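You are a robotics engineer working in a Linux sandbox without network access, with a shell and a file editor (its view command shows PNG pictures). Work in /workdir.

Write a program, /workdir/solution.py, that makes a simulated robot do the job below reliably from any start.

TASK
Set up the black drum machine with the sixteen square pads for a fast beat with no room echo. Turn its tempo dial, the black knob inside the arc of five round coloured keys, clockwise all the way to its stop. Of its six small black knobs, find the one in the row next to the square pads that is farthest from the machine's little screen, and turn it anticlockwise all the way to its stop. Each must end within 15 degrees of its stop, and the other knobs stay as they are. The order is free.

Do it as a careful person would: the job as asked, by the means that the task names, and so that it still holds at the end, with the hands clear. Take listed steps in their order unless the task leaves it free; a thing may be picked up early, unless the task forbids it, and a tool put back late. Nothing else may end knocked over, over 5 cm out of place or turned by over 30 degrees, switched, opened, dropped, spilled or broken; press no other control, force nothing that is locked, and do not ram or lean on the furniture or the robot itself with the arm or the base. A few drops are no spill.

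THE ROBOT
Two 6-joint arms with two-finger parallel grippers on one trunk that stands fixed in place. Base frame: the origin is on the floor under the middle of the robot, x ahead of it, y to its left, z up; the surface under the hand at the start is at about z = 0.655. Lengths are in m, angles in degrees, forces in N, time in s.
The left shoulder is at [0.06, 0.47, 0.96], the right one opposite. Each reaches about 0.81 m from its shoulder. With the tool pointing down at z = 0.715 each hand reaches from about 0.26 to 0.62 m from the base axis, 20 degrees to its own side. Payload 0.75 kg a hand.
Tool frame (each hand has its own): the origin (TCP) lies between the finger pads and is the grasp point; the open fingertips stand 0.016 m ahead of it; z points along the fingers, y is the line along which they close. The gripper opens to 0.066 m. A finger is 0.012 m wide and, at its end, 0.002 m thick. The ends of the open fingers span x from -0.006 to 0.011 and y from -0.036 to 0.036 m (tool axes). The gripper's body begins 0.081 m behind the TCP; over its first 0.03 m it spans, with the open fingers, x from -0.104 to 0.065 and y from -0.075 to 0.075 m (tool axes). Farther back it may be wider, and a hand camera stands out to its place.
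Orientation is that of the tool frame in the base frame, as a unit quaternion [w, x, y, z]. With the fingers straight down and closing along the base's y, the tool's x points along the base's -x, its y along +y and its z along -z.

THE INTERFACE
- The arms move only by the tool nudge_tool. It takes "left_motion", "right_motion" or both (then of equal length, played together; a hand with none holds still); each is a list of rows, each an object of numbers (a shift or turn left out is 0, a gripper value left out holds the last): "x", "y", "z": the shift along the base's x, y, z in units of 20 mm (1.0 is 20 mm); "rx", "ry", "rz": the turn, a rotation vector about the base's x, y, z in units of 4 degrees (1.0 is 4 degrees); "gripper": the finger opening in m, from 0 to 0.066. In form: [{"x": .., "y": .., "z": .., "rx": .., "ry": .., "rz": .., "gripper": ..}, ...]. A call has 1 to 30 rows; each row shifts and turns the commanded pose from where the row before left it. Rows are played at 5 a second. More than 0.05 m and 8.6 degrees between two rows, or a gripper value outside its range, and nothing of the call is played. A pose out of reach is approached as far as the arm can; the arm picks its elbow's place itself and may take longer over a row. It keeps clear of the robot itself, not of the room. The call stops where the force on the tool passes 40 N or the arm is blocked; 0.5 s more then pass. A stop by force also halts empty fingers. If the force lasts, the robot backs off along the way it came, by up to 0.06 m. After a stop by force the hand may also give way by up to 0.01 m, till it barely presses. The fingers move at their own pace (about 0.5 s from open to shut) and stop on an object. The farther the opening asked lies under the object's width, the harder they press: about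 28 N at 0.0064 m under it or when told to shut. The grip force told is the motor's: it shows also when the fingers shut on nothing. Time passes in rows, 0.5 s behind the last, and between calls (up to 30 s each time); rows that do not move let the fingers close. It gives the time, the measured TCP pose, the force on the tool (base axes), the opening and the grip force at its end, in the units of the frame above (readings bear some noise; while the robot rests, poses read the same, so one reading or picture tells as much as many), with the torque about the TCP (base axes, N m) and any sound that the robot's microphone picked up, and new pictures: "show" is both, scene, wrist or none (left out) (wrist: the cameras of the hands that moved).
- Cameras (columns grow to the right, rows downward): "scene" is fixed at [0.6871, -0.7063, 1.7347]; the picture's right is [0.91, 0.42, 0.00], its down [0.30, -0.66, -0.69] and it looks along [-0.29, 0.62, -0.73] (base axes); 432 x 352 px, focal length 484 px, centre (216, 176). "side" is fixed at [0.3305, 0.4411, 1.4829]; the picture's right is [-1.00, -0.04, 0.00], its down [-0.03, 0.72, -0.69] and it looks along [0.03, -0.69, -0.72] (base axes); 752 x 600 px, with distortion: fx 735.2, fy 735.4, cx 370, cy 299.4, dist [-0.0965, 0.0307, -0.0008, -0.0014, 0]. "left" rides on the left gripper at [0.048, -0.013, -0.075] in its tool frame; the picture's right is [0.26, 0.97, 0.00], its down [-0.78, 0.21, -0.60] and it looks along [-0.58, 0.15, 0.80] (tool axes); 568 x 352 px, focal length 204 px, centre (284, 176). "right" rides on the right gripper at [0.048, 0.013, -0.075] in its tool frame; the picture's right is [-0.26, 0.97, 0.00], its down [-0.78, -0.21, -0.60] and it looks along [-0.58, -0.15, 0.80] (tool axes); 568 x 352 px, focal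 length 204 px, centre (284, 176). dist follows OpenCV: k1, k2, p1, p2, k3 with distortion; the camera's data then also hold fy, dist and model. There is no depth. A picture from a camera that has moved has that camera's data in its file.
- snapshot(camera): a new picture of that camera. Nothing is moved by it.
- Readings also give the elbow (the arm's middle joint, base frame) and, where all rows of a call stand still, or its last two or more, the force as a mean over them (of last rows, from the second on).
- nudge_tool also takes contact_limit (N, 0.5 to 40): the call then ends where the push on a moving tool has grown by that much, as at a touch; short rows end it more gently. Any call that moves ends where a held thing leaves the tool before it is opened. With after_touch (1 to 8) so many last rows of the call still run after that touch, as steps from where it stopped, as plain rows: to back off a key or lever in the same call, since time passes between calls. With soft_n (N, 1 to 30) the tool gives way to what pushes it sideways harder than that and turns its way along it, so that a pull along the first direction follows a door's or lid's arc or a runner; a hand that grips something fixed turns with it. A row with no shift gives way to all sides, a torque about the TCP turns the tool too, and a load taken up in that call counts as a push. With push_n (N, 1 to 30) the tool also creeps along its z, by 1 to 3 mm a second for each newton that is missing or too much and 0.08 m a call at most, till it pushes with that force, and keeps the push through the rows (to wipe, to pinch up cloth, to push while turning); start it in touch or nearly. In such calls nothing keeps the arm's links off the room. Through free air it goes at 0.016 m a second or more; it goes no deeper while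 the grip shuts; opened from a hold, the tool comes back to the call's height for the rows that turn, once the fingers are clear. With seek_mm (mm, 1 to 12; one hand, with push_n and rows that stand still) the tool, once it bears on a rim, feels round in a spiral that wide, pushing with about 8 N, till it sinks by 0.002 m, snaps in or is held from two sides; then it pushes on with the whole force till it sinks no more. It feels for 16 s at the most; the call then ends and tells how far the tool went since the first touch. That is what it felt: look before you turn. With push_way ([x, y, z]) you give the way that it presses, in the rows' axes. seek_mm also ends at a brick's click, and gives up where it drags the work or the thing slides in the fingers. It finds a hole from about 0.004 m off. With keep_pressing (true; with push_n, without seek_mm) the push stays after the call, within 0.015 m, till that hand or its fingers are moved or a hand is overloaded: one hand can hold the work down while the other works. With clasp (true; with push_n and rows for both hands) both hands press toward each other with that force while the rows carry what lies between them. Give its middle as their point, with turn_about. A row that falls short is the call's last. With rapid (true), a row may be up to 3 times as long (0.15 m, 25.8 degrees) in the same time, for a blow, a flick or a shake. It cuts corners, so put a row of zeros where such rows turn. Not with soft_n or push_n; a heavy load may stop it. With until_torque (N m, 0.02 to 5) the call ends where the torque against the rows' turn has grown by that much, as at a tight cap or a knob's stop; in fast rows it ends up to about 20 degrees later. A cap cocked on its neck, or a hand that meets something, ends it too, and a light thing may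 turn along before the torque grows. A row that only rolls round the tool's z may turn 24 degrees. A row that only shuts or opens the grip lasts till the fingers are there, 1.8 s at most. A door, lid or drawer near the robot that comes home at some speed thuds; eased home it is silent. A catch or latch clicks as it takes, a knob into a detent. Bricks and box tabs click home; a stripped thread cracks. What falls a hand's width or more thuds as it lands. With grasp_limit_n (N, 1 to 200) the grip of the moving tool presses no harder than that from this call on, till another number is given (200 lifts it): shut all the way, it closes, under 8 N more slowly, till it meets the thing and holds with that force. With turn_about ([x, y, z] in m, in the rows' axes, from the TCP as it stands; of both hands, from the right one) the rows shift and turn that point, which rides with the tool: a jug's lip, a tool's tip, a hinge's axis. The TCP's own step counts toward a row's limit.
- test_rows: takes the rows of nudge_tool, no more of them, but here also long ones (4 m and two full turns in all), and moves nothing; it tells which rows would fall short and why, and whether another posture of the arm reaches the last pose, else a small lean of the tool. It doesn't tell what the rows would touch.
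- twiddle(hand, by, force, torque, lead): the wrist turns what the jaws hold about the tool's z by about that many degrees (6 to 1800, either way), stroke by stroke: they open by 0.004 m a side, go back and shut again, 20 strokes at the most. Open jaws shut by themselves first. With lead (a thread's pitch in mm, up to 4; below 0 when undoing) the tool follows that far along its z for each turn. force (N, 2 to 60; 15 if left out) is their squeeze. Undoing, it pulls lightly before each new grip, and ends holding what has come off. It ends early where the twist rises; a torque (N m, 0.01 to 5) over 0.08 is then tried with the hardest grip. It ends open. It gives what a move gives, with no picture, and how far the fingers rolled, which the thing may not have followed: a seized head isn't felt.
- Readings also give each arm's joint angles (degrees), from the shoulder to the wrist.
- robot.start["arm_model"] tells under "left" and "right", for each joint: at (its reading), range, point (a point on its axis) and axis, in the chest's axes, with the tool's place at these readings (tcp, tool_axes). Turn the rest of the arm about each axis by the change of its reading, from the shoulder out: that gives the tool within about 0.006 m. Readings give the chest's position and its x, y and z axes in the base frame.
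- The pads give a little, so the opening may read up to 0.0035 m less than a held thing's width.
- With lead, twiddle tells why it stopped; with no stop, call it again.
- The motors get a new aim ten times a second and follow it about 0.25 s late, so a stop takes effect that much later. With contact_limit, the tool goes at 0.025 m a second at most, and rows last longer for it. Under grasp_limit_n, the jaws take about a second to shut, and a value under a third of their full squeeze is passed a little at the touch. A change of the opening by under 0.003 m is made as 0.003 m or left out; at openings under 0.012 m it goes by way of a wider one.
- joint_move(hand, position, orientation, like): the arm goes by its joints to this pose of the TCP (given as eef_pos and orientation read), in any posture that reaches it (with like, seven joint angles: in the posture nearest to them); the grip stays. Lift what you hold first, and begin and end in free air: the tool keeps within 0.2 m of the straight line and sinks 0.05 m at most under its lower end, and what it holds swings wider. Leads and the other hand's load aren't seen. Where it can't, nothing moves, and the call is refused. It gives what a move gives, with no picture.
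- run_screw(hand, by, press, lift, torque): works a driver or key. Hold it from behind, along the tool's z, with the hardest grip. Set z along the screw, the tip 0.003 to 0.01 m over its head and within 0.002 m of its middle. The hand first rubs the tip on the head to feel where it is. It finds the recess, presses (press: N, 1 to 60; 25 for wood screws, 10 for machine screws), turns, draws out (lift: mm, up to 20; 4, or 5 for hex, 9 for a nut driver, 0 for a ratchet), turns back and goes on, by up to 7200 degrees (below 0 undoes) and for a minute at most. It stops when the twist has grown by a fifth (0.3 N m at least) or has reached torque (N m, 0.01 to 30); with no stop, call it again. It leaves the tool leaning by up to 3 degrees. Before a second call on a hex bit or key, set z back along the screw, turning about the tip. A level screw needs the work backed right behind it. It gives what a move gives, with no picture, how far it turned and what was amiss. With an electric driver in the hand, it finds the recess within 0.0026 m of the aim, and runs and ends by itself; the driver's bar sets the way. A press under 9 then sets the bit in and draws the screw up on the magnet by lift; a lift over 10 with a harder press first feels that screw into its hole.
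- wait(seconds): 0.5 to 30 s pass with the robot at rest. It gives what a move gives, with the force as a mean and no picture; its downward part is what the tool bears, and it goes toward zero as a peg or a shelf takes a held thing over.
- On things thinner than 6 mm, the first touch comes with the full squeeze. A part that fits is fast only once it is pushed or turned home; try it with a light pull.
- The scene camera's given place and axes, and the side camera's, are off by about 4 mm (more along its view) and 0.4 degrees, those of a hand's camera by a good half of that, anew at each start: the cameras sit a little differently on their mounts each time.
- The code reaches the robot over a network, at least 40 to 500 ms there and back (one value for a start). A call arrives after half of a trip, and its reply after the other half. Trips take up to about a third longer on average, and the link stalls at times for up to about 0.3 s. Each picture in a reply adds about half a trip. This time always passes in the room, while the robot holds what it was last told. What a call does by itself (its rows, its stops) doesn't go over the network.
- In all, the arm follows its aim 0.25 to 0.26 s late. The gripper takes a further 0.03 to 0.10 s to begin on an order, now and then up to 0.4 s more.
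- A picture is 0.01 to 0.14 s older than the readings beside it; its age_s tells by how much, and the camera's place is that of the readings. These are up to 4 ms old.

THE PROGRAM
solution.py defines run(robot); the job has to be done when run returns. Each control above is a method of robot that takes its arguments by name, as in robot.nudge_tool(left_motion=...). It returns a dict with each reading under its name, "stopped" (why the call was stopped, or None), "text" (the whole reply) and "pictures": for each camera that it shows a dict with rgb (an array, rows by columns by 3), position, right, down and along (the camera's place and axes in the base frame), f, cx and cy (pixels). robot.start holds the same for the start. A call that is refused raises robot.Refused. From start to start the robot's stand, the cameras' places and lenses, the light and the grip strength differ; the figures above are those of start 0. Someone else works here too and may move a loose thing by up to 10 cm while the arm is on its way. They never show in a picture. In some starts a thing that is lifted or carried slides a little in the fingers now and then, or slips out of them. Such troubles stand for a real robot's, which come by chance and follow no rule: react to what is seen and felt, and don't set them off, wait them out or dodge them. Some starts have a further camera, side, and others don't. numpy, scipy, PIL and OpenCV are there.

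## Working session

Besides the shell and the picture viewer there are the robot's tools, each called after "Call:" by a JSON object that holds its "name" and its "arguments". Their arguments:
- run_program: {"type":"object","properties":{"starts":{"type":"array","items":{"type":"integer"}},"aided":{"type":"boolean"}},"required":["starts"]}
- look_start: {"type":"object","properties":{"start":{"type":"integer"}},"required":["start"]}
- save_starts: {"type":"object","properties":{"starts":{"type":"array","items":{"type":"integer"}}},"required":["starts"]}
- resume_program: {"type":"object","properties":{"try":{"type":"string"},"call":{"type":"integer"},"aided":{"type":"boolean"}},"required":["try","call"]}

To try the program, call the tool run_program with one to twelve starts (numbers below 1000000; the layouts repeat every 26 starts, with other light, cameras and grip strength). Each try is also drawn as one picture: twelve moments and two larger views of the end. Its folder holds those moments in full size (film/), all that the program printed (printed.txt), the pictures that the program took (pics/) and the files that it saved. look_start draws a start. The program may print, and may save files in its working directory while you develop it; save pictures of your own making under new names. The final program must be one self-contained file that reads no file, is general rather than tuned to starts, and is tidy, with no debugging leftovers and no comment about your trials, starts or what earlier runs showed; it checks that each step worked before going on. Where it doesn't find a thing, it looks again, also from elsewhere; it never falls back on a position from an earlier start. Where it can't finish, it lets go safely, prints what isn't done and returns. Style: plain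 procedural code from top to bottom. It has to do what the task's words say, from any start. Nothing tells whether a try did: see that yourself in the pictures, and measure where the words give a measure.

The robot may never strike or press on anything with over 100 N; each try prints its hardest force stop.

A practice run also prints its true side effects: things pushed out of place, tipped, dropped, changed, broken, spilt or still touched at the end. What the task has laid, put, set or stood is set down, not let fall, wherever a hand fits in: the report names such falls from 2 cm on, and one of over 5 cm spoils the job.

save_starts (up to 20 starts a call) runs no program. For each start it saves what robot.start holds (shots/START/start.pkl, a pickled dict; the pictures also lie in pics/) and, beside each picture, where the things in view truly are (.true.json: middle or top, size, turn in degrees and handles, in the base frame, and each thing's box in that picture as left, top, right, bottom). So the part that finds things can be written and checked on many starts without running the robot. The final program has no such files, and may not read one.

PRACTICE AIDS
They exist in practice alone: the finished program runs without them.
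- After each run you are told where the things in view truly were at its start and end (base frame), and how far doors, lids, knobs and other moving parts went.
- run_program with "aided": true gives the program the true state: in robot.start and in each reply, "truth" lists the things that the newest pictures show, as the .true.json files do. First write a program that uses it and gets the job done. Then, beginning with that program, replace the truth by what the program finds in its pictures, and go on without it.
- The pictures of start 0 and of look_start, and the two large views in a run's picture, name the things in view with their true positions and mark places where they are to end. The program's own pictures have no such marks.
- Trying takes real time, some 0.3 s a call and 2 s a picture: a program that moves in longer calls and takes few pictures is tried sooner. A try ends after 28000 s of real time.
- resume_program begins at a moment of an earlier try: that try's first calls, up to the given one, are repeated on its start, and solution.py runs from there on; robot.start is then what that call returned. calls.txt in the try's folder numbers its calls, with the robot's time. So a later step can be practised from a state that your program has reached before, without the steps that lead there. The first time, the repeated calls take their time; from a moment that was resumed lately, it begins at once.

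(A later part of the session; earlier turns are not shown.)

Call:
{"name": "run_program", "arguments": {"starts": [1041,2603,5207,7802,10410,26006,52012,78017,130014,260009,520021,780004]}}

```text
start 1041: the program ran to its end; ended at 98 s after 59 calls; force stops 0; side effects: none; picture: runs/014_start1041/film.png
truly, at the start (base frame, m): tempo dial middle [0.47, 0.12, 0.826], turned to 81.0 degrees (shut 0.0, open 270.0); groovebox room knob middle [0.605, -0.083, 0.873], turned to 210.0 degrees (shut 0.0, open 270.0); voice key one middle [0.463, 0.165, 0.819], slid to -0.0 (shut 0.0, open 0.002); voice key two middle [0.498, 0.156, 0.831], slid to -0.0 (shut 0.0, open 0.002); voice key three middle [0.514, 0.122, 0.837], slid to -0.0 (shut 0.0, open 0.002); groovebox run key middle [0.574, 0.169, 0.858], slid to -0.0 (shut 0.0, open 0.002); voice key four middle [0.5, 0.087, 0.831], slid to -0.0 (shut 0.0, open 0.002); voice key five middle [0.465, 0.076, 0.819], slid to -0.0 (shut 0.0, open 0.002); groovebox halt key middle [0.575, 0.133, 0.858], slid to -0.0 (shut 0.0, open 0.002); drum pad four middle [0.434, -0.097, 0.807], slid to -0.0 (shut 0.0, open 0.002); drum pad eight middle [0.471, -0.096, 0.82], slid to -0.0 (shut 0.0, open 0.002); drum pad three middle [0.433, -0.062, 0.807], slid to -0.0 (shut 0.0, open 0.002); groovebox take key middle [0.576, 0.097, 0.858], slid to -0.0 (shut 0.0, open 0.002); drum pad seven middle [0.47, -0.061, 0.82], slid to -0.0 (shut 0.0, open 0.002); drum pad twelve middle [0.507, -0.095, 0.833], slid to -0.0 (shut 0.0, open 0.002); drum pad two middle [0.433, -0.027, 0.807], slid to -0.0 (shut 0.0, open 0.002)
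truly, at the end (base frame, m): tempo dial middle [0.47, 0.12, 0.826], turned to 270.0 degrees (shut 0.0, open 270.0); groovebox room knob middle [0.603, -0.084, 0.873], turned to 0.0 degrees (shut 0.0, open 270.0); voice key one middle [0.463, 0.165, 0.819], slid to -0.0 (shut 0.0, open 0.002); voice key two middle [0.498, 0.155, 0.831], slid to -0.0 (shut 0.0, open 0.002); drum pad four middle [0.432, -0.097, 0.807], slid to -0.0 (shut 0.0, open 0.002); drum pad eight middle [0.469, -0.096, 0.82], slid to -0.0 (shut 0.0, open 0.002); voice key three middle [0.514, 0.121, 0.836], slid to -0.0 (shut 0.0, open 0.002); drum pad three middle [0.432, -0.062, 0.807], slid to -0.0 (shut 0.0, open 0.002); voice key five middle [0.465, 0.076, 0.819], slid to -0.0 (shut 0.0, open 0.002); headphone plug middle [0.563, -0.246, 0.822], turned -90.0 degrees; drum pad twelve middle [0.505, -0.096, 0.833], slid to -0.0 (shut 0.0, open 0.002); headphone volume knob middle [0.571, -0.272, 0.824], turned to 0.0 degrees (shut 0.0, open 270.0); voice key four middle [0.499, 0.086, 0.831], slid to -0.0 (shut 0.0, open 0.002); drum pad seven middle [0.468, -0.061, 0.82], slid to -0.0 (shut 0.0, open 0.002); groovebox run key middle [0.574, 0.168, 0.858], slid to -0.0 (shut 0.0, open 0.002); instrument cable plug middle [0.532, -0.229, 0.779], turned -90.0 degrees
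truly, parts that move: tempo dial turns from 0 (shut) to 270 (open) degrees: 81 at the start, 81 to 270 on the way, 270 at the end; groovebox room knob turns from 0 (shut) to 270 (open) degrees: 210 at the start, -0 to 215.5 on the way, 0 at the end; voice key one slides from 0 (shut) to 2 (open) mm: -0 at the start, -0 to -0 on the way, -0 at the end; voice key two slides from 0 (shut) to 2 (open) mm: -0 at the start, -0 to -0 on the way, -0 at the end; voice key three slides from 0 (shut) to 2 (open) mm: -0 at the start, -0 to -0 on the way, -0 at the end; groovebox run key slides from 0 (shut) to 2 (open) mm: -0 at the start, -0 to -0 on the way, -0 at the end; voice key four slides from 0 (shut) to 2 (open) mm: -0 at the start, -0 to -0 on the way, -0 at the end; voice key five slides from 0 (shut) to 2 (open) mm: -0 at the start, -0 to -0 on the way, -0 at the end
The tempo dial is at its stop: its pointer reads 0.4 degrees from it.
The room knob is at its stop: its pointer reads 0.2 degrees from it.

start 2603: the program ran to its end; ended at 94 s after 58 calls; force stops 0; side effects: none; picture: runs/014_start2603/film.png
truly, at the start (base frame, m): tempo dial middle [0.42, 0.07, 0.826], turned to 81.0 degrees (shut 0.0, open 270.0); groovebox room knob middle [0.555, -0.133, 0.873], turned to 210.0 degrees (shut 0.0, open 270.0); voice key one middle [0.413, 0.115, 0.819], slid to -0.0 (shut 0.0, open 0.002); voice key two middle [0.448, 0.106, 0.831], slid to -0.0 (shut 0.0, open 0.002); voice key three middle [0.464, 0.071, 0.837], slid to -0.0 (shut 0.0, open 0.002); groovebox run key middle [0.524, 0.119, 0.858], slid to -0.0 (shut 0.0, open 0.002); groovebox halt key middle [0.525, 0.083, 0.858], slid to -0.0 (shut 0.0, open 0.002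); voice key four middle [0.45, 0.037, 0.831], slid to -0.0 (shut 0.0, open 0.002); voice key five middle [0.415, 0.026, 0.819], slid to -0.0 (shut 0.0, open 0.002); drum pad twelve middle [0.457, -0.145, 0.833], slid to -0.0 (shut 0.0, open 0.002); drum pad eight middle [0.421, -0.146, 0.82], slid to -0.0 (shut 0.0, open 0.002); drum pad sixteen middle [0.493, -0.145, 0.845], slid to -0.0 (shut 0.0, open 0.002); groovebox take key middle [0.526, 0.047, 0.858], slid to -0.0 (shut 0.0, open 0.002); drum pad four middle [0.384, -0.147, 0.807], slid to -0.0 (shut 0.0, open 0.002); drum pad eleven middle [0.456, -0.11, 0.833], slid to -0.0 (shut 0.0, open 0.002); drum pad seven middle [0.42, -0.111, 0.82], slid to -0.0 (shut 0.0, open 0.002)
truly, at the end (base frame, m): tempo dial middle [0.42, 0.07, 0.826], turned to 270.0 degrees (shut 0.0, open 270.0); groovebox room knob middle [0.555, -0.133, 0.873], turned to 0.0 degrees (shut 0.0, open 270.0); drum pad four middle [0.384, -0.147, 0.807], slid to -0.0 (shut 0.0, open 0.002); drum pad eight middle [0.42, -0.146, 0.82], slid to -0.0 (shut 0.0, open 0.002); drum pad twelve middle [0.457, -0.145, 0.833], slid to -0.0 (shut 0.0, open 0.002); drum pad three middle [0.383, -0.112, 0.807], slid to -0.0 (shut 0.0, open 0.002); voice key one middle [0.413, 0.115, 0.819], slid to -0.0 (shut 0.0, open 0.002); drum pad seven middle [0.419, -0.111, 0.82], slid to -0.0 (shut 0.0, open 0.002); headphone plug middle [0.513, -0.296, 0.822], turned -90.0 degrees; drum pad sixteen middle [0.493, -0.144, 0.845], slid to -0.0 (shut 0.0, open 0.002); headphone volume knob middle [0.521, -0.322, 0.824], turned to 0.0 degrees (shut 0.0, open 270.0); voice key two middle [0.448, 0.106, 0.831], slid to -0.0 (shut 0.0, open 0.002); drum pad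 eleven middle [0.456, -0.11, 0.833], slid to -0.0 (shut 0.0, open 0.002); drum pad two middle [0.382, -0.077, 0.807], slid to -0.0 (shut 0.0, open 0.002); instrument cable plug middle [0.482, -0.279, 0.779], turned -90.0 degrees; drum pad six middle [0.419, -0.076, 0.82], slid to -0.0 (shut 0.0, open 0.002)
truly, parts that move: tempo dial turns from 0 (shut) to 270 (open) degrees: 81 at the start, 81 to 270 on the way, 270 at the end; groovebox room knob turns from 0 (shut) to 270 (open) degrees: 210 at the start, -0 to 210.9 on the way, 0 at the end; voice key one slides from 0 (shut) to 2 (open) mm: -0 at the start, -0 to -0 on the way, -0 at the end; voice key two slides from 0 (shut) to 2 (open) mm: -0 at the start, -0 to -0 on the way, -0 at the end; voice key three slides from 0 (shut) to 2 (open) mm: -0 at the start, -0 to -0 on the way, -0 at the end; groovebox run key slides from 0 (shut) to 2 (open) mm: -0 at the start, -0 to -0 on the way, -0 at the end; groovebox halt key slides from 0 (shut) to 2 (open) mm: -0 at the start, -0 to -0 on the way, -0 at the end; voice key four slides from 0 (shut) to 2 (open) mm: -0 at the start, -0 to -0 on the way, -0 at the end
The tempo dial is at its stop: its pointer reads 0.2 degrees from it.
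The room knob is at its stop: its pointer reads 0.2 degrees from it.

start 5207: the program ran to its end; ended at 105 s after 62 calls; force stops 0; side effects: none; picture: runs/014_start5207/film.png
truly, at the start (base frame, m): tempo dial middle [0.47, 0.12, 0.826], turned to 81.0 degrees (shut 0.0, open 270.0); groovebox room knob middle [0.605, -0.083, 0.873], turned to 210.0 degrees (shut 0.0, open 270.0); drum pad four middle [0.434, -0.097, 0.807], slid to -0.0 (shut 0.0, open 0.002); drum pad three middle [0.433, -0.062, 0.807], slid to -0.0 (shut 0.0, open 0.002); drum pad eight middle [0.471, -0.096, 0.82], slid to -0.0 (shut 0.0, open 0.002); drum pad seven middle [0.47, -0.061, 0.82], slid to -0.0 (shut 0.0, open 0.002); drum pad two middle [0.433, -0.027, 0.807], slid to -0.0 (shut 0.0, open 0.002); drum pad six middle [0.469, -0.026, 0.82], slid to -0.0 (shut 0.0, open 0.002); drum pad twelve middle [0.507, -0.095, 0.833], slid to -0.0 (shut 0.0, open 0.002); drum pad eleven middle [0.506, -0.06, 0.833], slid to -0.0 (shut 0.0, open 0.002); drum pad one middle [0.432, 0.008, 0.807], slid to -0.0 (shut 0.0, open 0.002); drum pad five middle [0.468, 0.009, 0.82], slid to -0.0 (shut 0.0, open 0.002); drum pad ten middle [0.505, -0.025, 0.833], slid to -0.0 (shut 0.0, open 0.002); drum pad sixteen middle [0.543, -0.095, 0.845], slid to -0.0 (shut 0.0, open 0.002); drum pad fifteen middle [0.542, -0.059, 0.845], slid to -0.0 (shut 0.0, open 0.002); drum pad nine middle [0.504, 0.01, 0.833], slid to -0.0 (shut 0.0, open 0.002)
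truly, at the end (base frame, m): tempo dial middle [0.47, 0.12, 0.826], turned to 270.0 degrees (shut 0.0, open 270.0); groovebox room knob middle [0.605, -0.084, 0.873], turned to 0.0 degrees (shut 0.0, open 270.0); voice key one middle [0.463, 0.165, 0.819], slid to -0.0 (shut 0.0, open 0.002); voice key two middle [0.498, 0.155, 0.831], slid to -0.0 (shut 0.0, open 0.002); drum pad four middle [0.434, -0.097, 0.807], slid to -0.0 (shut 0.0, open 0.002); drum pad eight middle [0.47, -0.096, 0.82], slid to -0.0 (shut 0.0, open 0.002); voice key three middle [0.514, 0.121, 0.836], slid to -0.0 (shut 0.0, open 0.002); drum pad three middle [0.433, -0.062, 0.807], slid to -0.0 (shut 0.0, open 0.002); headphone plug middle [0.563, -0.246, 0.822], turned -90.0 degrees; voice key five middle [0.465, 0.076, 0.819], slid to -0.0 (shut 0.0, open 0.002); drum pad twelve middle [0.507, -0.095, 0.833], slid to -0.0 (shut 0.0, open 0.002); headphone volume knob middle [0.571, -0.272, 0.824], turned to 0.0 degrees (shut 0.0, open 270.0); voice key four middle [0.5, 0.087, 0.831], slid to -0.0 (shut 0.0, open 0.002); drum pad seven middle [0.469, -0.061, 0.82], slid to -0.0 (shut 0.0, open 0.002); groovebox run key middle [0.574, 0.169, 0.858], slid to -0.0 (shut 0.0, open 0.002); instrument cable plug middle [0.532, -0.229, 0.779], turned -90.0 degrees
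truly, parts that move: tempo dial turns from 0 (shut) to 270 (open) degrees: 81 at the start, 81 to 270 on the way, 270 at the end; groovebox room knob turns from 0 (shut) to 270 (open) degrees: 210 at the start, -0 to 211.5 on the way, 0 at the end; drum pad four slides from 0 (shut) to 2 (open) mm: -0 at the start, -0 to -0 on the way, -0 at the end; drum pad three slides from 0 (shut) to 2 (open) mm: -0 at the start, -0 to -0 on the way, -0 at the end; drum pad eight slides from 0 (shut) to 2 (open) mm: -0 at the start, -0 to -0 on the way, -0 at the end; drum pad seven slides from 0 (shut) to 2 (open) mm: -0 at the start, -0 to -0 on the way, -0 at the end; drum pad two slides from 0 (shut) to 2 (open) mm: -0 at the start, -0 to -0 on the way, -0 at the end; drum pad six slides from 0 (shut) to 2 (open) mm: -0 at the start, -0 to -0 on the way, -0 at the end
The tempo dial is at its stop: its pointer reads 0.4 degrees from it.
The room knob is at its stop: its pointer reads 0.6 degrees from it.

start 7802: the program ran to its end; ended at 110 s after 70 calls; force stops 0; side effects: none; picture: runs/014_start7802/film.png
truly, at the start (base frame, m): tempo dial middle [0.42, 0.12, 0.826], turned to 81.0 degrees (shut 0.0, open 270.0); groovebox room knob middle [0.555, -0.083, 0.873], turned to 210.0 degrees (shut 0.0, open 270.0); drum pad four middle [0.384, -0.097, 0.807], slid to -0.0 (shut 0.0, open 0.002); drum pad eight middle [0.421, -0.096, 0.82], slid to -0.0 (shut 0.0, open 0.002); drum pad three middle [0.383, -0.062, 0.807], slid to -0.0 (shut 0.0, open 0.002); drum pad twelve middle [0.457, -0.095, 0.833], slid to -0.0 (shut 0.0, open 0.002); drum pad seven middle [0.42, -0.061, 0.82], slid to -0.0 (shut 0.0, open 0.002); drum pad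 eleven middle [0.456, -0.06, 0.833], slid to -0.0 (shut 0.0, open 0.002); drum pad two middle [0.383, -0.027, 0.807], slid to -0.0 (shut 0.0, open 0.002); drum pad sixteen middle [0.493, -0.095, 0.845], slid to -0.0 (shut 0.0, open 0.002); drum pad six middle [0.419, -0.026, 0.82], slid to -0.0 (shut 0.0, open 0.002); drum pad ten middle [0.455, -0.025, 0.833], slid to -0.0 (shut 0.0, open 0.002); drum pad fifteen middle [0.492, -0.059, 0.845], slid to -0.0 (shut 0.0, open 0.002); drum pad one middle [0.382, 0.008, 0.807], slid to -0.0 (shut 0.0, open 0.002); drum pad five middle [0.418, 0.009, 0.82], slid to -0.0 (shut 0.0, open 0.002); drum pad fourteen middle [0.491, -0.024, 0.845], slid to -0.0 (shut 0.0, open 0.002)
truly, at the end (base frame, m): tempo dial middle [0.42, 0.12, 0.826], turned to 270.0 degrees (shut 0.0, open 270.0); groovebox room knob middle [0.554, -0.084, 0.873], turned to 0.5 degrees (shut 0.0, open 270.0); voice key one middle [0.413, 0.165, 0.819], slid to -0.0 (shut 0.0, open 0.002); voice key two middle [0.448, 0.155, 0.831], slid to -0.0 (shut 0.0, open 0.002); drum pad four middle [0.383, -0.097, 0.807], slid to -0.0 (shut 0.0, open 0.002); voice key three middle [0.464, 0.121, 0.836], slid to -0.0 (shut 0.0, open 0.002); drum pad eight middle [0.42, -0.096, 0.82], slid to -0.0 (shut 0.0, open 0.002); headphone plug middle [0.513, -0.246, 0.822], turned -90.0 degrees; groovebox run key middle [0.524, 0.169, 0.858], slid to -0.0 (shut 0.0, open 0.002); headphone volume knob middle [0.521, -0.272, 0.824], turned to 0.0 degrees (shut 0.0, open 270.0); drum pad twelve middle [0.456, -0.095, 0.833], slid to -0.0 (shut 0.0, open 0.002); voice key five middle [0.415, 0.076, 0.819], slid to -0.0 (shut 0.0, open 0.002); voice key four middle [0.449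, 0.087, 0.831], slid to -0.0 (shut 0.0, open 0.002); drum pad three middle [0.383, -0.062, 0.807], slid to -0.0 (shut 0.0, open 0.002); groovebox halt key middle [0.525, 0.133, 0.858], slid to -0.0 (shut 0.0, open 0.002); instrument cable plug middle [0.482, -0.229, 0.779], turned -90.0 degrees
truly, parts that move: tempo dial turns from 0 (shut) to 270 (open) degrees: 81 at the start, 81 to 270 on the way, 270 at the end; groovebox room knob turns from 0 (shut) to 270 (open) degrees: 210 at the start, -0 to 210.9 on the way, 0.5 at the end; drum pad four slides from 0 (shut) to 2 (open) mm: -0 at the start, -0 to -0 on the way, -0 at the end; drum pad eight slides from 0 (shut) to 2 (open) mm: -0 at the start, -0 to -0 on the way, -0 at the end; drum pad three slides from 0 (shut) to 2 (open) mm: -0 at the start, -0 to -0 on the way, -0 at the end; drum pad twelve slides from 0 (shut) to 2 (open) mm: -0 at the start, -0 to -0 on the way, -0 at the end; drum pad seven slides from 0 (shut) to 2 (open) mm: -0 at the start, -0 to -0 on the way, -0 at the end; drum pad eleven slides from 0 (shut) to 2 (open) mm: -0 at the start, -0 to -0 on the way, -0 at the end
The tempo dial is at its stop: its pointer reads 0.3 degrees from it.
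The room knob is at its stop: its pointer reads 0.6 degrees from it.

start 10410: the program ran to its end; ended at 102 s after 64 calls; force stops 0; side effects: none; picture: runs/014_start10410/film.png
truly, at the start (base frame, m): tempo dial middle [0.47, 0.12, 0.826], turned to 81.0 degrees (shut 0.0, open 270.0); groovebox room knob middle [0.605, -0.083, 0.873], turned to 210.0 degrees (shut 0.0, open 270.0); voice key one middle [0.463, 0.165, 0.819], slid to -0.0 (shut 0.0, open 0.002); voice key two middle [0.498, 0.156, 0.831], slid to -0.0 (shut 0.0, open 0.002); voice key three middle [0.514, 0.121, 0.837], slid to -0.0 (shut 0.0, open 0.002); voice key five middle [0.465, 0.076, 0.819], slid to -0.0 (shut 0.0, open 0.002); voice key four middle [0.5, 0.087, 0.831], slid to -0.0 (shut 0.0, open 0.002); groovebox run key middle [0.574, 0.169, 0.858], slid to -0.0 (shut 0.0, open 0.002); groovebox halt key middle [0.575, 0.133, 0.858], slid to -0.0 (shut 0.0, open 0.002); drum pad one middle [0.432, 0.008, 0.807], slid to -0.0 (shut 0.0, open 0.002); drum pad five middle [0.468, 0.009, 0.82], slid to -0.0 (shut 0.0, open 0.002); groovebox take key middle [0.576, 0.097, 0.858], slid to -0.0 (shut 0.0, open 0.002); drum pad nine middle [0.504, 0.01, 0.833], slid to -0.0 (shut 0.0, open 0.002); groovebox wipe key middle [0.577, 0.061, 0.858], slid to -0.0 (shut 0.0, open 0.002); drum pad four middle [0.434, -0.097, 0.807], slid to -0.0 (shut 0.0, open 0.002); groovebox middle [0.556, 0.046, 0.836], turned -89.0 degrees
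truly, at the end (base frame, m): tempo dial middle [0.469, 0.12, 0.826], turned to 270.0 degrees (shut 0.0, open 270.0); groovebox room knob middle [0.602, -0.085, 0.873], turned to 0.0 degrees (shut 0.0, open 270.0); voice key one middle [0.463, 0.164, 0.819], slid to -0.0 (shut 0.0, open 0.002); voice key two middle [0.498, 0.155, 0.831], slid to -0.0 (shut 0.0, open 0.002); drum pad four middle [0.431, -0.097, 0.807], slid to -0.0 (shut 0.0, open 0.002); drum pad eight middle [0.467, -0.097, 0.82], slid to -0.0 (shut 0.0, open 0.002); voice key three middle [0.513, 0.121, 0.836], slid to -0.0 (shut 0.0, open 0.002); headphone plug middle [0.563, -0.246, 0.822], turned -90.0 degrees; drum pad twelve middle [0.504, -0.096, 0.833], slid to -0.0 (shut 0.0, open 0.002); drum pad three middle [0.431, -0.062, 0.807], slid to -0.0 (shut 0.0, open 0.002); headphone volume knob middle [0.571, -0.272, 0.824], turned to 0.0 degrees (shut 0.0, open 270.0); voice key five middle [0.464, 0.076, 0.819], slid to -0.0 (shut 0.0, open 0.002); drum pad seven middle [0.467, -0.061, 0.82], slid to -0.0 (shut 0.0, open 0.002); voice key four middle [0.499, 0.086, 0.831], slid to -0.0 (shut 0.0, open 0.002); instrument cable plug middle [0.532, -0.229, 0.779], turned -90.0 degrees; groovebox run key middle [0.574, 0.167, 0.858], slid to -0.0 (shut 0.0, open 0.002)
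truly, parts that move: tempo dial turns from 0 (shut) to 270 (open) degrees: 81 at the start, 81 to 270 on the way, 270 at the end; groovebox room knob turns from 0 (shut) to 270 (open) degrees: 210 at the start, -0 to 219.2 on the way, 0 at the end; voice key one slides from 0 (shut) to 2 (open) mm: -0 at the start, -0 to -0 on the way, -0 at the end; voice key two slides from 0 (shut) to 2 (open) mm: -0 at the start, -0 to -0 on the way, -0 at the end; voice key three slides from 0 (shut) to 2 (open) mm: -0 at the start, -0 to -0 on the way, -0 at the end; voice key five slides from 0 (shut) to 2 (open) mm: -0 at the start, -0 to -0 on the way, -0 at the end; voice key four slides from 0 (shut) to 2 (open) mm: -0 at the start, -0 to -0 on the way, -0 at the end; groovebox run key slides from 0 (shut) to 2 (open) mm: -0 at the start, -0 to -0 on the way, -0 at the end
The tempo dial is at its stop: its pointer reads 0.2 degrees from it.
The room knob is at its stop: its pointer reads 0.5 degrees from it.

start 26006: the program ran to its end; ended at 88 s after 58 calls; force stops 0; side effects: none; picture: runs/014_start26006/film.png
truly, at the start (base frame, m): tempo dial middle [0.42, 0.07, 0.826], turned to 81.0 degrees (shut 0.0, open 270.0); groovebox room knob middle [0.555, -0.133, 0.873], turned to 210.0 degrees (shut 0.0, open 270.0); drum pad four middle [0.384, -0.147, 0.807], slid to -0.0 (shut 0.0, open 0.002); drum pad eight middle [0.421, -0.146, 0.82], slid to -0.0 (shut 0.0, open 0.002); drum pad three middle [0.383, -0.112, 0.807], slid to -0.0 (shut 0.0, open 0.002); drum pad seven middle [0.42, -0.111, 0.82], slid to -0.0 (shut 0.0, open 0.002); drum pad twelve middle [0.457, -0.145, 0.833], slid to -0.0 (shut 0.0, open 0.002);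 drum pad eleven middle [0.456, -0.11, 0.833], slid to -0.0 (shut 0.0, open 0.002); drum pad two middle [0.383, -0.077, 0.807], slid to -0.0 (shut 0.0, open 0.002); drum pad six middle [0.419, -0.076, 0.82], slid to -0.0 (shut 0.0, open 0.002); voice key one middle [0.413, 0.115, 0.819], slid to -0.0 (shut 0.0, open 0.002); drum pad sixteen middle [0.493, -0.145, 0.845], slid to -0.0 (shut 0.0, open 0.002); voice key five middle [0.415, 0.026, 0.819], slid to -0.0 (shut 0.0, open 0.002); drum pad ten middle [0.455, -0.075, 0.833], slid to -0.0 (shut 0.0, open 0.002); drum pad fifteen middle [0.492, -0.109, 0.845], slid to -0.0 (shut 0.0, open 0.002); voice key two middle [0.448, 0.106, 0.831], slid to -0.0 (shut 0.0, open 0.002)
truly, at the end (base frame, m): tempo dial middle [0.42, 0.07, 0.826], turned to 270.0 degrees (shut 0.0, open 270.0); groovebox room knob middle [0.554, -0.134, 0.873], turned to 0.0 degrees (shut 0.0, open 270.0); drum pad four middle [0.383, -0.147, 0.807], slid to -0.0 (shut 0.0, open 0.002); drum pad eight middle [0.419, -0.146, 0.82], slid to -0.0 (shut 0.0, open 0.002); drum pad twelve middle [0.456, -0.145, 0.833], slid to -0.0 (shut 0.0, open 0.002); drum pad three middle [0.382, -0.112, 0.807], slid to -0.0 (shut 0.0, open 0.002); voice key one middle [0.413, 0.115, 0.819], slid to -0.0 (shut 0.0, open 0.002); drum pad seven middle [0.419, -0.111, 0.82], slid to -0.0 (shut 0.0, open 0.002); headphone plug middle [0.513, -0.296, 0.822], turned -90.0 degrees; drum pad sixteen middle [0.492, -0.145, 0.845], slid to -0.0 (shut 0.0, open 0.002); drum pad eleven middle [0.455, -0.11, 0.833], slid to -0.0 (shut 0.0, open 0.002); headphone volume knob middle [0.521, -0.322, 0.824], turned to 0.0 degrees (shut 0.0, open 270.0); voice key two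 middle [0.448, 0.105, 0.831], slid to -0.0 (shut 0.0, open 0.002); drum pad two middle [0.382, -0.077, 0.807], slid to -0.0 (shut 0.0, open 0.002); instrument cable plug middle [0.482, -0.279, 0.779], turned -90.0 degrees; drum pad six middle [0.418, -0.076, 0.82], slid to -0.0 (shut 0.0, open 0.002)
truly, parts that move: tempo dial turns from 0 (shut) to 270 (open) degrees: 81 at the start, 81 to 270 on the way, 270 at the end; groovebox room knob turns from 0 (shut) to 270 (open) degrees: 210 at the start, -0 to 212 on the way, 0 at the end; drum pad four slides from 0 (shut) to 2 (open) mm: -0 at the start, -0 to -0 on the way, -0 at the end; drum pad eight slides from 0 (shut) to 2 (open) mm: -0 at the start, -0 to -0 on the way, -0 at the end; drum pad three slides from 0 (shut) to 2 (open) mm: -0 at the start, -0 to -0 on the way, -0 at the end; drum pad seven slides from 0 (shut) to 2 (open) mm: -0 at the start, -0 to -0 on the way, -0 at the end; drum pad twelve slides from 0 (shut) to 2 (open) mm: -0 at the start, -0 to -0 on the way, -0 at the end; drum pad eleven slides from 0 (shut) to 2 (open) mm: -0 at the start, -0 to -0 on the way, -0 at the end
The tempo dial is at its stop: its pointer reads 0.2 degrees from it.
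The room knob is at its stop: its pointer reads 0.2 degrees from it.

start 52012: the program ran to its end; ended at 104 s after 61 calls; force stops 0; side effects: none; picture: runs/014_start52012/film.png
truly, at the start (base frame, m): tempo dial middle [0.47, 0.12, 0.826], turned to 81.0 degrees (shut 0.0, open 270.0); groovebox room knob middle [0.605, -0.083, 0.873], turned to 210.0 degrees (shut 0.0, open 270.0); voice key one middle [0.463, 0.165, 0.819], slid to -0.0 (shut 0.0, open 0.002); voice key two middle [0.498, 0.156, 0.831], slid to -0.0 (shut 0.0, open 0.002); voice key three middle [0.514, 0.121, 0.837], slid to -0.0 (shut 0.0, open 0.002); voice key five middle [0.465, 0.076, 0.819], slid to -0.0 (shut 0.0, open 0.002); voice key four middle [0.5, 0.087, 0.831], slid to -0.0 (shut 0.0, open 0.002); groovebox run key middle [0.574, 0.169, 0.858], slid to -0.0 (shut 0.0, open 0.002); groovebox halt key middle [0.575, 0.133, 0.858], slid to -0.0 (shut 0.0, open 0.002); drum pad five middle [0.468, 0.009, 0.82], slid to -0.0 (shut 0.0, open 0.002); drum pad one middle [0.432, 0.008, 0.807], slid to -0.0 (shut 0.0, open 0.002); groovebox take key middle [0.576, 0.097, 0.858], slid to -0.0 (shut 0.0, open 0.002); drum pad nine middle [0.504, 0.01, 0.833], slid to -0.0 (shut 0.0, open 0.002); groovebox wipe key middle [0.577, 0.061, 0.858], slid to -0.0 (shut 0.0, open 0.002); groovebox middle [0.556, 0.046, 0.836], turned -89.0 degrees; drum pad thirteen middle [0.541, 0.011, 0.845], slid to -0.0 (shut 0.0, open 0.002)
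truly, at the end (base frame, m): tempo dial middle [0.47, 0.12, 0.826], turned to 270.0 degrees (shut 0.0, open 270.0); groovebox room knob middle [0.605, -0.084, 0.873], turned to 3.2 degrees (shut 0.0, open 270.0); voice key one middle [0.463, 0.165, 0.819], slid to -0.0 (shut 0.0, open 0.002); voice key two middle [0.498, 0.155, 0.831], slid to -0.0 (shut 0.0, open 0.002); drum pad four middle [0.434, -0.097, 0.807], slid to -0.0 (shut 0.0, open 0.002); drum pad eight middle [0.47, -0.096, 0.82], slid to -0.0 (shut 0.0, open 0.002); voice key three middle [0.514, 0.121, 0.836], slid to -0.0 (shut 0.0, open 0.002); headphone plug middle [0.563, -0.246, 0.822], turned -90.0 degrees; drum pad three middle [0.433, -0.062, 0.807], slid to -0.0 (shut 0.0, open 0.002); drum pad twelve middle [0.507, -0.095, 0.833], slid to -0.0 (shut 0.0, open 0.002); headphone volume knob middle [0.571, -0.272, 0.824], turned to 0.0 degrees (shut 0.0, open 270.0); voice key five middle [0.465, 0.076, 0.819], slid to -0.0 (shut 0.0, open 0.002); drum pad seven middle [0.469, -0.061, 0.82], slid to -0.0 (shut 0.0, open 0.002); voice key four middle [0.5, 0.087, 0.831], slid to -0.0 (shut 0.0, open 0.002); groovebox run key middle [0.574, 0.169, 0.858], slid to -0.0 (shut 0.0, open 0.002); instrument cable plug middle [0.532, -0.229, 0.779], turned -90.0 degrees
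truly, parts that move: tempo dial turns from 0 (shut) to 270 (open) degrees: 81 at the start, 81 to 270 on the way, 270 at the end; groovebox room knob turns from 0 (shut) to 270 (open) degrees: 210 at the start, 1.9 to 211 on the way, 3.2 at the end; voice key one slides from 0 (shut) to 2 (open) mm: -0 at the start, -0 to -0 on the way, -0 at the end; voice key two slides from 0 (shut) to 2 (open) mm: -0 at the start, -0 to -0 on the way, -0 at the end; voice key three slides from 0 (shut) to 2 (open) mm: -0 at the start, -0 to -0 on the way, -0 at the end; voice key five slides from 0 (shut) to 2 (open) mm: -0 at the start, -0 to -0 on the way, -0 at the end; voice key four slides from 0 (shut) to 2 (open) mm: -0 at the start, -0 to -0 on the way, -0 at the end; groovebox run key slides from 0 (shut) to 2 (open) mm: -0 at the start, -0 to -0 on the way, -0 at the end
The tempo dial is at its stop: its pointer reads 0.6 degrees from it.
The room knob is at its stop: its pointer reads 4.6 degrees from it.

start 78017: the program ran to its end; ended at 101 s after 69 calls; force stops 0; side effects: none; picture: runs/014_start78017/film.png
truly, at the start (base frame, m): tempo dial middle [0.42, 0.12, 0.826], turned to 81.0 degrees (shut 0.0, open 270.0); groovebox room knob middle [0.555, -0.083, 0.873], turned to 210.0 degrees (shut 0.0, open 270.0); drum pad eight middle [0.421, -0.096, 0.82], slid to -0.0 (shut 0.0, open 0.002); drum pad four middle [0.384, -0.097, 0.807], slid to -0.0 (shut 0.0, open 0.002); drum pad seven middle [0.42, -0.061, 0.82], slid to -0.0 (shut 0.0, open 0.002); drum pad twelve middle [0.457, -0.095, 0.833], slid to -0.0 (shut 0.0, open 0.002); drum pad three middle [0.383, -0.062, 0.807], slid to -0.0 (shut 0.0, open 0.002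); voice key one middle [0.413, 0.165, 0.819], slid to -0.0 (shut 0.0, open 0.002); drum pad eleven middle [0.456, -0.06, 0.833], slid to -0.0 (shut 0.0, open 0.002); voice key two middle [0.448, 0.156, 0.831], slid to -0.0 (shut 0.0, open 0.002); drum pad six middle [0.419, -0.026, 0.82], slid to -0.0 (shut 0.0, open 0.002); voice key three middle [0.464, 0.122, 0.837], slid to -0.0 (shut 0.0, open 0.002); voice key five middle [0.415, 0.076, 0.819], slid to -0.0 (shut 0.0, open 0.002); drum pad two middle [0.383, -0.027, 0.807], slid to -0.0 (shut 0.0, open 0.002); drum pad sixteen middle [0.493, -0.094, 0.845], slid to -0.0 (shut 0.0, open 0.002); voice key four middle [0.45, 0.087, 0.831], slid to -0.0 (shut 0.0, open 0.002)
truly, at the end (base frame, m): tempo dial middle [0.42, 0.12, 0.826], turned to 270.0 degrees (shut 0.0, open 270.0); groovebox room knob middle [0.553, -0.084, 0.873], turned to 0.0 degrees (shut 0.0, open 270.0); voice key one middle [0.413, 0.165, 0.819], slid to -0.0 (shut 0.0, open 0.002); voice key two middle [0.448, 0.155, 0.831], slid to -0.0 (shut 0.0, open 0.002); drum pad four middle [0.382, -0.097, 0.807], slid to -0.0 (shut 0.0, open 0.002); drum pad eight middle [0.419, -0.096, 0.82], slid to -0.0 (shut 0.0, open 0.002); headphone plug middle [0.513, -0.246, 0.822], turned -90.0 degrees; headphone volume knob middle [0.521, -0.272, 0.824], turned to 0.0 degrees (shut 0.0, open 270.0); voice key three middle [0.464, 0.121, 0.836], slid to -0.0 (shut 0.0, open 0.002); drum pad twelve middle [0.455, -0.096, 0.833], slid to -0.0 (shut 0.0, open 0.002); groovebox run key middle [0.524, 0.168, 0.858], slid to -0.0 (shut 0.0, open 0.002); drum pad three middle [0.382, -0.062, 0.807], slid to -0.0 (shut 0.0, open 0.002); instrument cable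 plug middle [0.482, -0.229, 0.779], turned -90.0 degrees; voice key five middle [0.415, 0.076, 0.819], slid to -0.0 (shut 0.0, open 0.002); drum pad seven middle [0.418, -0.061, 0.82], slid to -0.0 (shut 0.0, open 0.002); voice key four middle [0.449, 0.087, 0.831], slid to -0.0 (shut 0.0, open 0.002)
truly, parts that move: tempo dial turns from 0 (shut) to 270 (open) degrees: 81 at the start, 81 to 270 on the way, 270 at the end; groovebox room knob turns from 0 (shut) to 270 (open) degrees: 210 at the start, -0 to 216.3 on the way, 0 at the end; drum pad eight slides from 0 (shut) to 2 (open) mm: -0 at the start, -0 to -0 on the way, -0 at the end; drum pad four slides from 0 (shut) to 2 (open) mm: -0 at the start, -0 to -0 on the way, -0 at the end; drum pad seven slides from 0 (shut) to 2 (open) mm: -0 at the start, -0 to -0 on the way, -0 at the end; drum pad twelve slides from 0 (shut) to 2 (open) mm: -0 at the start, -0 to -0 on the way, -0 at the end; drum pad three slides from 0 (shut) to 2 (open) mm: -0 at the start, -0 to -0 on the way, -0 at the end; voice key one slides from 0 (shut) to 2 (open) mm: -0 at the start, -0 to -0 on the way, -0 at the end
The tempo dial is at its stop: its pointer reads 0.6 degrees from it.
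The room knob is at its stop: its pointer reads 0.2 degrees from it.

start 130014: the program ran to its end; ended at 94 s after 58 calls; force stops 0; side effects: none; picture: runs/014_start130014/film.png
truly, at the start (base frame, m): tempo dial middle [0.47, 0.12, 0.826], turned to 81.0 degrees (shut 0.0, open 270.0); groovebox room knob middle [0.605, -0.083, 0.873], turned to 210.0 degrees (shut 0.0, open 270.0); drum pad four middle [0.434, -0.097, 0.807], slid to -0.0 (shut 0.0, open 0.002); drum pad eight middle [0.471, -0.096, 0.82], slid to -0.0 (shut 0.0, open 0.002); drum pad twelve middle [0.507, -0.095, 0.833], slid to -0.0 (shut 0.0, open 0.002); drum pad three middle [0.433, -0.062, 0.807], slid to -0.0 (shut 0.0, open 0.002); drum pad seven middle [0.47, -0.061, 0.82], slid to -0.0 (shut 0.0, open 0.002); drum pad eleven middle [0.506, -0.06, 0.833], slid to -0.0 (shut 0.0, open 0.002); voice key one middle [0.463, 0.165, 0.819], slid to -0.0 (shut 0.0, open 0.002); drum pad sixteen middle [0.543, -0.095, 0.845], slid to -0.0 (shut 0.0, open 0.002); drum pad two middle [0.433, -0.027, 0.807], slid to -0.0 (shut 0.0, open 0.002); drum pad six middle [0.469, -0.026, 0.82], slid to -0.0 (shut 0.0, open 0.002); voice key two middle [0.498, 0.156, 0.831], slid to -0.0 (shut 0.0, open 0.002); drum pad fifteen middle [0.542, -0.059, 0.845], slid to -0.0 (shut 0.0, open 0.002); drum pad ten middle [0.505, -0.025, 0.833], slid to -0.0 (shut 0.0, open 0.002); voice key three middle [0.514, 0.121, 0.837], slid to -0.0 (shut 0.0, open 0.002)
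truly, at the end (base frame, m): tempo dial middle [0.47, 0.12, 0.826], turned to 270.0 degrees (shut 0.0, open 270.0); groovebox room knob middle [0.604, -0.084, 0.873], turned to 0.0 degrees (shut 0.0, open 270.0); voice key one middle [0.463, 0.165, 0.819], slid to -0.0 (shut 0.0, open 0.002); voice key two middle [0.498, 0.155, 0.831], slid to -0.0 (shut 0.0, open 0.002); drum pad four middle [0.433, -0.097, 0.807], slid to -0.0 (shut 0.0, open 0.002); drum pad eight middle [0.469, -0.096, 0.82], slid to -0.0 (shut 0.0, open 0.002); voice key three middle [0.514, 0.121, 0.836], slid to -0.0 (shut 0.0, open 0.002); voice key five middle [0.465, 0.076, 0.819], slid to -0.0 (shut 0.0, open 0.002); drum pad three middle [0.432, -0.062, 0.807], slid to -0.0 (shut 0.0, open 0.002); headphone plug middle [0.563, -0.246, 0.822], turned -90.0 degrees; drum pad twelve middle [0.506, -0.096, 0.833], slid to -0.0 (shut 0.0, open 0.002); headphone volume knob middle [0.571, -0.272, 0.824], turned to 0.0 degrees (shut 0.0, open 270.0); voice key four middle [0.499, 0.086, 0.831], slid to -0.0 (shut 0.0, open 0.002); groovebox run key middle [0.574, 0.168, 0.858], slid to -0.0 (shut 0.0, open 0.002); drum pad seven middle [0.469, -0.061, 0.82], slid to -0.0 (shut 0.0, open 0.002); instrument cable plug middle [0.532, -0.229, 0.779], turned -90.0 degrees
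truly, parts that move: tempo dial turns from 0 (shut) to 270 (open) degrees: 81 at the start, 81 to 270 on the way, 270 at the end; groovebox room knob turns from 0 (shut) to 270 (open) degrees: 210 at the start, -0 to 212.5 on the way, 0 at the end; drum pad four slides from 0 (shut) to 2 (open) mm: -0 at the start, -0 to -0 on the way, -0 at the end; drum pad eight slides from 0 (shut) to 2 (open) mm: -0 at the start, -0 to -0 on the way, -0 at the end; drum pad twelve slides from 0 (shut) to 2 (open) mm: -0 at the start, -0 to -0 on the way, -0 at the end; drum pad three slides from 0 (shut) to 2 (open) mm: -0 at the start, -0 to -0 on the way, -0 at the end; drum pad seven slides from 0 (shut) to 2 (open) mm: -0 at the start, -0 to -0 on the way, -0 at the end; drum pad eleven slides from 0 (shut) to 2 (open) mm: -0 at the start, -0 to -0 on the way, -0 at the end
The tempo dial is at its stop: its pointer reads 0.2 degrees from it.
The room knob is at its stop: its pointer reads 1.2 degrees from it.

start 260009: the program ran to its end; ended at 105 s after 62 calls; force stops 0; side effects: none; picture: runs/014_start260009/film.png
truly, at the start (base frame, m): tempo dial middle [0.42, 0.07, 0.826], turned to 81.0 degrees (shut 0.0, open 270.0); groovebox room knob middle [0.555, -0.133, 0.873], turned to 210.0 degrees (shut 0.0, open 270.0); voice key one middle [0.413, 0.115, 0.819], slid to -0.0 (shut 0.0, open 0.002); voice key two middle [0.448, 0.106, 0.831], slid to -0.0 (shut 0.0, open 0.002); voice key three middle [0.464, 0.071, 0.837], slid to -0.0 (shut 0.0, open 0.002); voice key four middle [0.45, 0.037, 0.831], slid to -0.0 (shut 0.0, open 0.002); voice key five middle [0.415, 0.026, 0.819], slid to -0.0 (shut 0.0, open 0.002); groovebox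 run key middle [0.524, 0.119, 0.858], slid to -0.0 (shut 0.0, open 0.002); groovebox halt key middle [0.525, 0.083, 0.858], slid to -0.0 (shut 0.0, open 0.002); groovebox take key middle [0.526, 0.047, 0.858], slid to -0.0 (shut 0.0, open 0.002); drum pad five middle [0.418, -0.041, 0.82], slid to -0.0 (shut 0.0, open 0.002); groovebox wipe key middle [0.527, 0.011, 0.858], slid to -0.0 (shut 0.0, open 0.002); drum pad one middle [0.382, -0.042, 0.807], slid to -0.0 (shut 0.0, open 0.002); drum pad nine middle [0.454, -0.04, 0.833], slid to -0.0 (shut 0.0, open 0.002); drum pad eight middle [0.421, -0.146, 0.82], slid to -0.0 (shut 0.0, open 0.002); drum pad four middle [0.384, -0.147, 0.807], slid to -0.0 (shut 0.0, open 0.002)
truly, at the end (base frame, m): tempo dial middle [0.42, 0.07, 0.826], turned to 270.0 degrees (shut 0.0, open 270.0); groovebox room knob middle [0.555, -0.134, 0.873], turned to 0.0 degrees (shut 0.0, open 270.0); drum pad four middle [0.384, -0.147, 0.807], slid to -0.0 (shut 0.0, open 0.002); drum pad eight middle [0.42, -0.146, 0.82], slid to -0.0 (shut 0.0, open 0.002); drum pad twelve middle [0.456, -0.145, 0.833], slid to -0.0 (shut 0.0, open 0.002); voice key one middle [0.413, 0.115, 0.819], slid to -0.0 (shut 0.0, open 0.002); drum pad three middle [0.383, -0.112, 0.807], slid to -0.0 (shut 0.0, open 0.002); drum pad seven middle [0.419, -0.111, 0.82], slid to -0.0 (shut 0.0, open 0.002); headphone plug middle [0.513, -0.296, 0.822], turned -90.0 degrees; drum pad sixteen middle [0.493, -0.145, 0.845], slid to -0.0 (shut 0.0, open 0.002); voice key two middle [0.448, 0.105, 0.831], slid to -0.0 (shut 0.0, open 0.002); headphone volume knob middle [0.521, -0.322, 0.824], turned to 0.0 degrees (shut 0.0, open 270.0); drum pad eleven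 middle [0.456, -0.11, 0.833], slid to -0.0 (shut 0.0, open 0.002); drum pad two middle [0.382, -0.077, 0.807], slid to -0.0 (shut 0.0, open 0.002); instrument cable plug middle [0.482, -0.279, 0.779], turned -90.0 degrees; drum pad six middle [0.419, -0.076, 0.82], slid to -0.0 (shut 0.0, open 0.002)
truly, parts that move: tempo dial turns from 0 (shut) to 270 (open) degrees: 81 at the start, 81 to 270 on the way, 270 at the end; groovebox room knob turns from 0 (shut) to 270 (open) degrees: 210 at the start, -0 to 210.5 on the way, 0 at the end; voice key one slides from 0 (shut) to 2 (open) mm: -0 at the start, -0 to -0 on the way, -0 at the end; voice key two slides from 0 (shut) to 2 (open) mm: -0 at the start, -0 to -0 on the way, -0 at the end; voice key three slides from 0 (shut) to 2 (open) mm: -0 at the start, -0 to -0 on the way, -0 at the end; voice key four slides from 0 (shut) to 2 (open) mm: -0 at the start, -0 to -0 on the way, -0 at the end; voice key five slides from 0 (shut) to 2 (open) mm: -0 at the start, -0 to -0 on the way, -0 at the end; groovebox run key slides from 0 (shut) to 2 (open) mm: -0 at the start, -0 to -0 on the way, -0 at the end
The tempo dial is at its stop: its pointer reads 0.1 degrees from it.
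The room knob is at its stop: its pointer reads 0.2 degrees from it.

start 520021: the program ran to its end; ended at 113 s after 67 calls; force stops 0; side effects: none; picture: runs/014_start520021/film.png
truly, at the start (base frame, m): tempo dial middle [0.42, 0.12, 0.826], turned to 81.0 degrees (shut 0.0, open 270.0); groovebox room knob middle [0.555, -0.083, 0.873], turned to 210.0 degrees (shut 0.0, open 270.0); voice key one middle [0.413, 0.165, 0.819], slid to -0.0 (shut 0.0, open 0.002); voice key five middle [0.415, 0.076, 0.819], slid to -0.0 (shut 0.0, open 0.002); voice key two middle [0.448, 0.156, 0.831], slid to -0.0 (shut 0.0, open 0.002); voice key four middle [0.45, 0.087, 0.831], slid to -0.0 (shut 0.0, open 0.002); voice key three middle [0.464, 0.121, 0.837], slid to -0.0 (shut 0.0, open 0.002); drum pad five middle [0.418, 0.009, 0.82], slid to -0.0 (shut 0.0, open 0.002); drum pad one middle [0.382, 0.008, 0.807], slid to -0.0 (shut 0.0, open 0.002); drum pad nine middle [0.454, 0.01, 0.833], slid to -0.0 (shut 0.0, open 0.002); groovebox halt key middle [0.525, 0.133, 0.858], slid to -0.0 (shut 0.0, open 0.002); groovebox take key middle [0.526, 0.097, 0.858], slid to -0.0 (shut 0.0, open 0.002); groovebox run key middle [0.524, 0.169, 0.858], slid to -0.0 (shut 0.0, open 0.002); drum pad thirteen middle [0.491, 0.011, 0.845], slid to -0.0 (shut 0.0, open 0.002); groovebox wipe key middle [0.527, 0.061, 0.858], slid to -0.0 (shut 0.0, open 0.002); drum pad six middle [0.419, -0.026, 0.82], slid to -0.0 (shut 0.0, open 0.002)
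truly, at the end (base frame, m): tempo dial middle [0.42, 0.12, 0.826], turned to 270.0 degrees (shut 0.0, open 270.0); groovebox room knob middle [0.553, -0.084, 0.873], turned to 0.0 degrees (shut 0.0, open 270.0); voice key one middle [0.413, 0.165, 0.819], slid to -0.0 (shut 0.0, open 0.002); voice key two middle [0.448, 0.155, 0.831], slid to -0.0 (shut 0.0, open 0.002); drum pad four middle [0.383, -0.097, 0.807], slid to -0.0 (shut 0.0, open 0.002); drum pad eight middle [0.419, -0.096, 0.82], slid to -0.0 (shut 0.0, open 0.002); headphone plug middle [0.513, -0.246, 0.822], turned -90.0 degrees; headphone volume knob middle [0.521, -0.272, 0.824], turned to 0.0 degrees (shut 0.0, open 270.0); voice key three middle [0.464, 0.121, 0.836], slid to -0.0 (shut 0.0, open 0.002); drum pad twelve middle [0.455, -0.096, 0.833], slid to -0.0 (shut 0.0, open 0.002); groovebox run key middle [0.524, 0.168, 0.858], slid to -0.0 (shut 0.0, open 0.002); drum pad three middle [0.382, -0.062, 0.807], slid to -0.0 (shut 0.0, open 0.002); voice key five middle [0.415, 0.076, 0.819], slid to -0.0 (shut 0.0, open 0.002); instrument cable plug middle [0.482, -0.229, 0.779], turned -90.0 degrees; voice key four middle [0.449, 0.086, 0.831], slid to -0.0 (shut 0.0, open 0.002); drum pad seven middle [0.418, -0.061, 0.82], slid to -0.0 (shut 0.0, open 0.002)
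truly, parts that move: tempo dial turns from 0 (shut) to 270 (open) degrees: 81 at the start, 81 to 270 on the way, 270 at the end; groovebox room knob turns from 0 (shut) to 270 (open) degrees: 210 at the start, -0 to 214.9 on the way, 0 at the end; voice key one slides from 0 (shut) to 2 (open) mm: -0 at the start, -0 to -0 on the way, -0 at the end; voice key five slides from 0 (shut) to 2 (open) mm: -0 at the start, -0 to -0 on the way, -0 at the end; voice key two slides from 0 (shut) to 2 (open) mm: -0 at the start, -0 to -0 on the way, -0 at the end; voice key four slides from 0 (shut) to 2 (open) mm: -0 at the start, -0 to -0 on the way, -0 at the end; voice key three slides from 0 (shut) to 2 (open) mm: -0 at the start, -0 to -0 on the way, -0 at the end; drum pad five slides from 0 (shut) to 2 (open) mm: -0 at the start, -0 to -0 on the way, -0 at the end
The tempo dial is at its stop: its pointer reads 0.0 degrees from it.
The room knob is at its stop: its pointer reads 0.3 degrees from it.

start 780004: the program ran to its end; ended at 100 s after 69 calls; force stops 0; side effects: none; picture: runs/014_start780004/film.png
truly, at the start (base frame, m): tempo dial middle [0.47, 0.12, 0.826], turned to 81.0 degrees (shut 0.0, open 270.0); groovebox room knob middle [0.605, -0.083, 0.873], turned to 210.0 degrees (shut 0.0, open 270.0); voice key one middle [0.463, 0.165, 0.819], slid to -0.0 (shut 0.0, open 0.002); voice key two middle [0.498, 0.156, 0.831], slid to -0.0 (shut 0.0, open 0.002); voice key five middle [0.465, 0.076, 0.819], slid to -0.0 (shut 0.0, open 0.002); voice key three middle [0.514, 0.121, 0.837], slid to -0.0 (shut 0.0, open 0.002); voice key four middle [0.5, 0.087, 0.831], slid to -0.0 (shut 0.0, open 0.002); drum pad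 one middle [0.432, 0.008, 0.807], slid to -0.0 (shut 0.0, open 0.002); drum pad five middle [0.468, 0.009, 0.82], slid to -0.0 (shut 0.0, open 0.002); drum pad nine middle [0.504, 0.01, 0.833], slid to -0.0 (shut 0.0, open 0.002); groovebox run key middle [0.574, 0.169, 0.858], slid to -0.0 (shut 0.0, open 0.002); groovebox halt key middle [0.575, 0.133, 0.858], slid to -0.0 (shut 0.0, open 0.002); drum pad two middle [0.433, -0.027, 0.807], slid to -0.0 (shut 0.0, open 0.002); groovebox take key middle [0.576, 0.097, 0.858], slid to -0.0 (shut 0.0, open 0.002); drum pad six middle [0.469, -0.026, 0.82], slid to -0.0 (shut 0.0, open 0.002); drum pad thirteen middle [0.541, 0.011, 0.845], slid to -0.0 (shut 0.0, open 0.002)
truly, at the end (base frame, m): tempo dial middle [0.47, 0.12, 0.826], turned to 270.0 degrees (shut 0.0, open 270.0); groovebox room knob middle [0.605, -0.083, 0.873], turned to 0.0 degrees (shut 0.0, open 270.0); voice key one middle [0.463, 0.165, 0.819], slid to -0.0 (shut 0.0, open 0.002); voice key two middle [0.498, 0.156, 0.831], slid to -0.0 (shut 0.0, open 0.002); drum pad four middle [0.434, -0.097, 0.807], slid to -0.0 (shut 0.0, open 0.002); drum pad eight middle [0.47, -0.096, 0.82], slid to -0.0 (shut 0.0, open 0.002); voice key three middle [0.514, 0.121, 0.836], slid to -0.0 (shut 0.0, open 0.002); drum pad three middle [0.433, -0.062, 0.807], slid to -0.0 (shut 0.0, open 0.002); headphone plug middle [0.563, -0.246, 0.822], turned -90.0 degrees; drum pad twelve middle [0.507, -0.095, 0.833], slid to -0.0 (shut 0.0, open 0.002); headphone volume knob middle [0.571, -0.272, 0.824], turned to 0.0 degrees (shut 0.0, open 270.0); voice key five middle [0.465, 0.076, 0.819], slid to -0.0 (shut 0.0, open 0.002); drum pad seven middle [0.469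, -0.061, 0.82], slid to -0.0 (shut 0.0, open 0.002); voice key four middle [0.5, 0.087, 0.831], slid to -0.0 (shut 0.0, open 0.002); groovebox run key middle [0.574, 0.169, 0.858], slid to -0.0 (shut 0.0, open 0.002); instrument cable plug middle [0.532, -0.229, 0.779], turned -90.0 degrees
truly, parts that move: tempo dial turns from 0 (shut) to 270 (open) degrees: 81 at the start, 81 to 270 on the way, 270 at the end; groovebox room knob turns from 0 (shut) to 270 (open) degrees: 210 at the start, -0 to 210.8 on the way, 0 at the end; voice key one slides from 0 (shut) to 2 (open) mm: -0 at the start, -0 to -0 on the way, -0 at the end; voice key two slides from 0 (shut) to 2 (open) mm: -0 at the start, -0 to -0 on the way, -0 at the end; voice key five slides from 0 (shut) to 2 (open) mm: -0 at the start, -0 to -0 on the way, -0 at the end; voice key three slides from 0 (shut) to 2 (open) mm: -0 at the start, -0 to -0 on the way, -0 at the end; voice key four slides from 0 (shut) to 2 (open) mm: -0 at the start, -0 to -0 on the way, -0 at the end; drum pad one slides from 0 (shut) to 2 (open) mm: -0 at the start, -0 to -0 on the way, -0 at the end
The tempo dial is at its stop: its pointer reads 0.0 degrees from it.
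The room knob is at its stop: its pointer reads 0.9 degrees from it.
```

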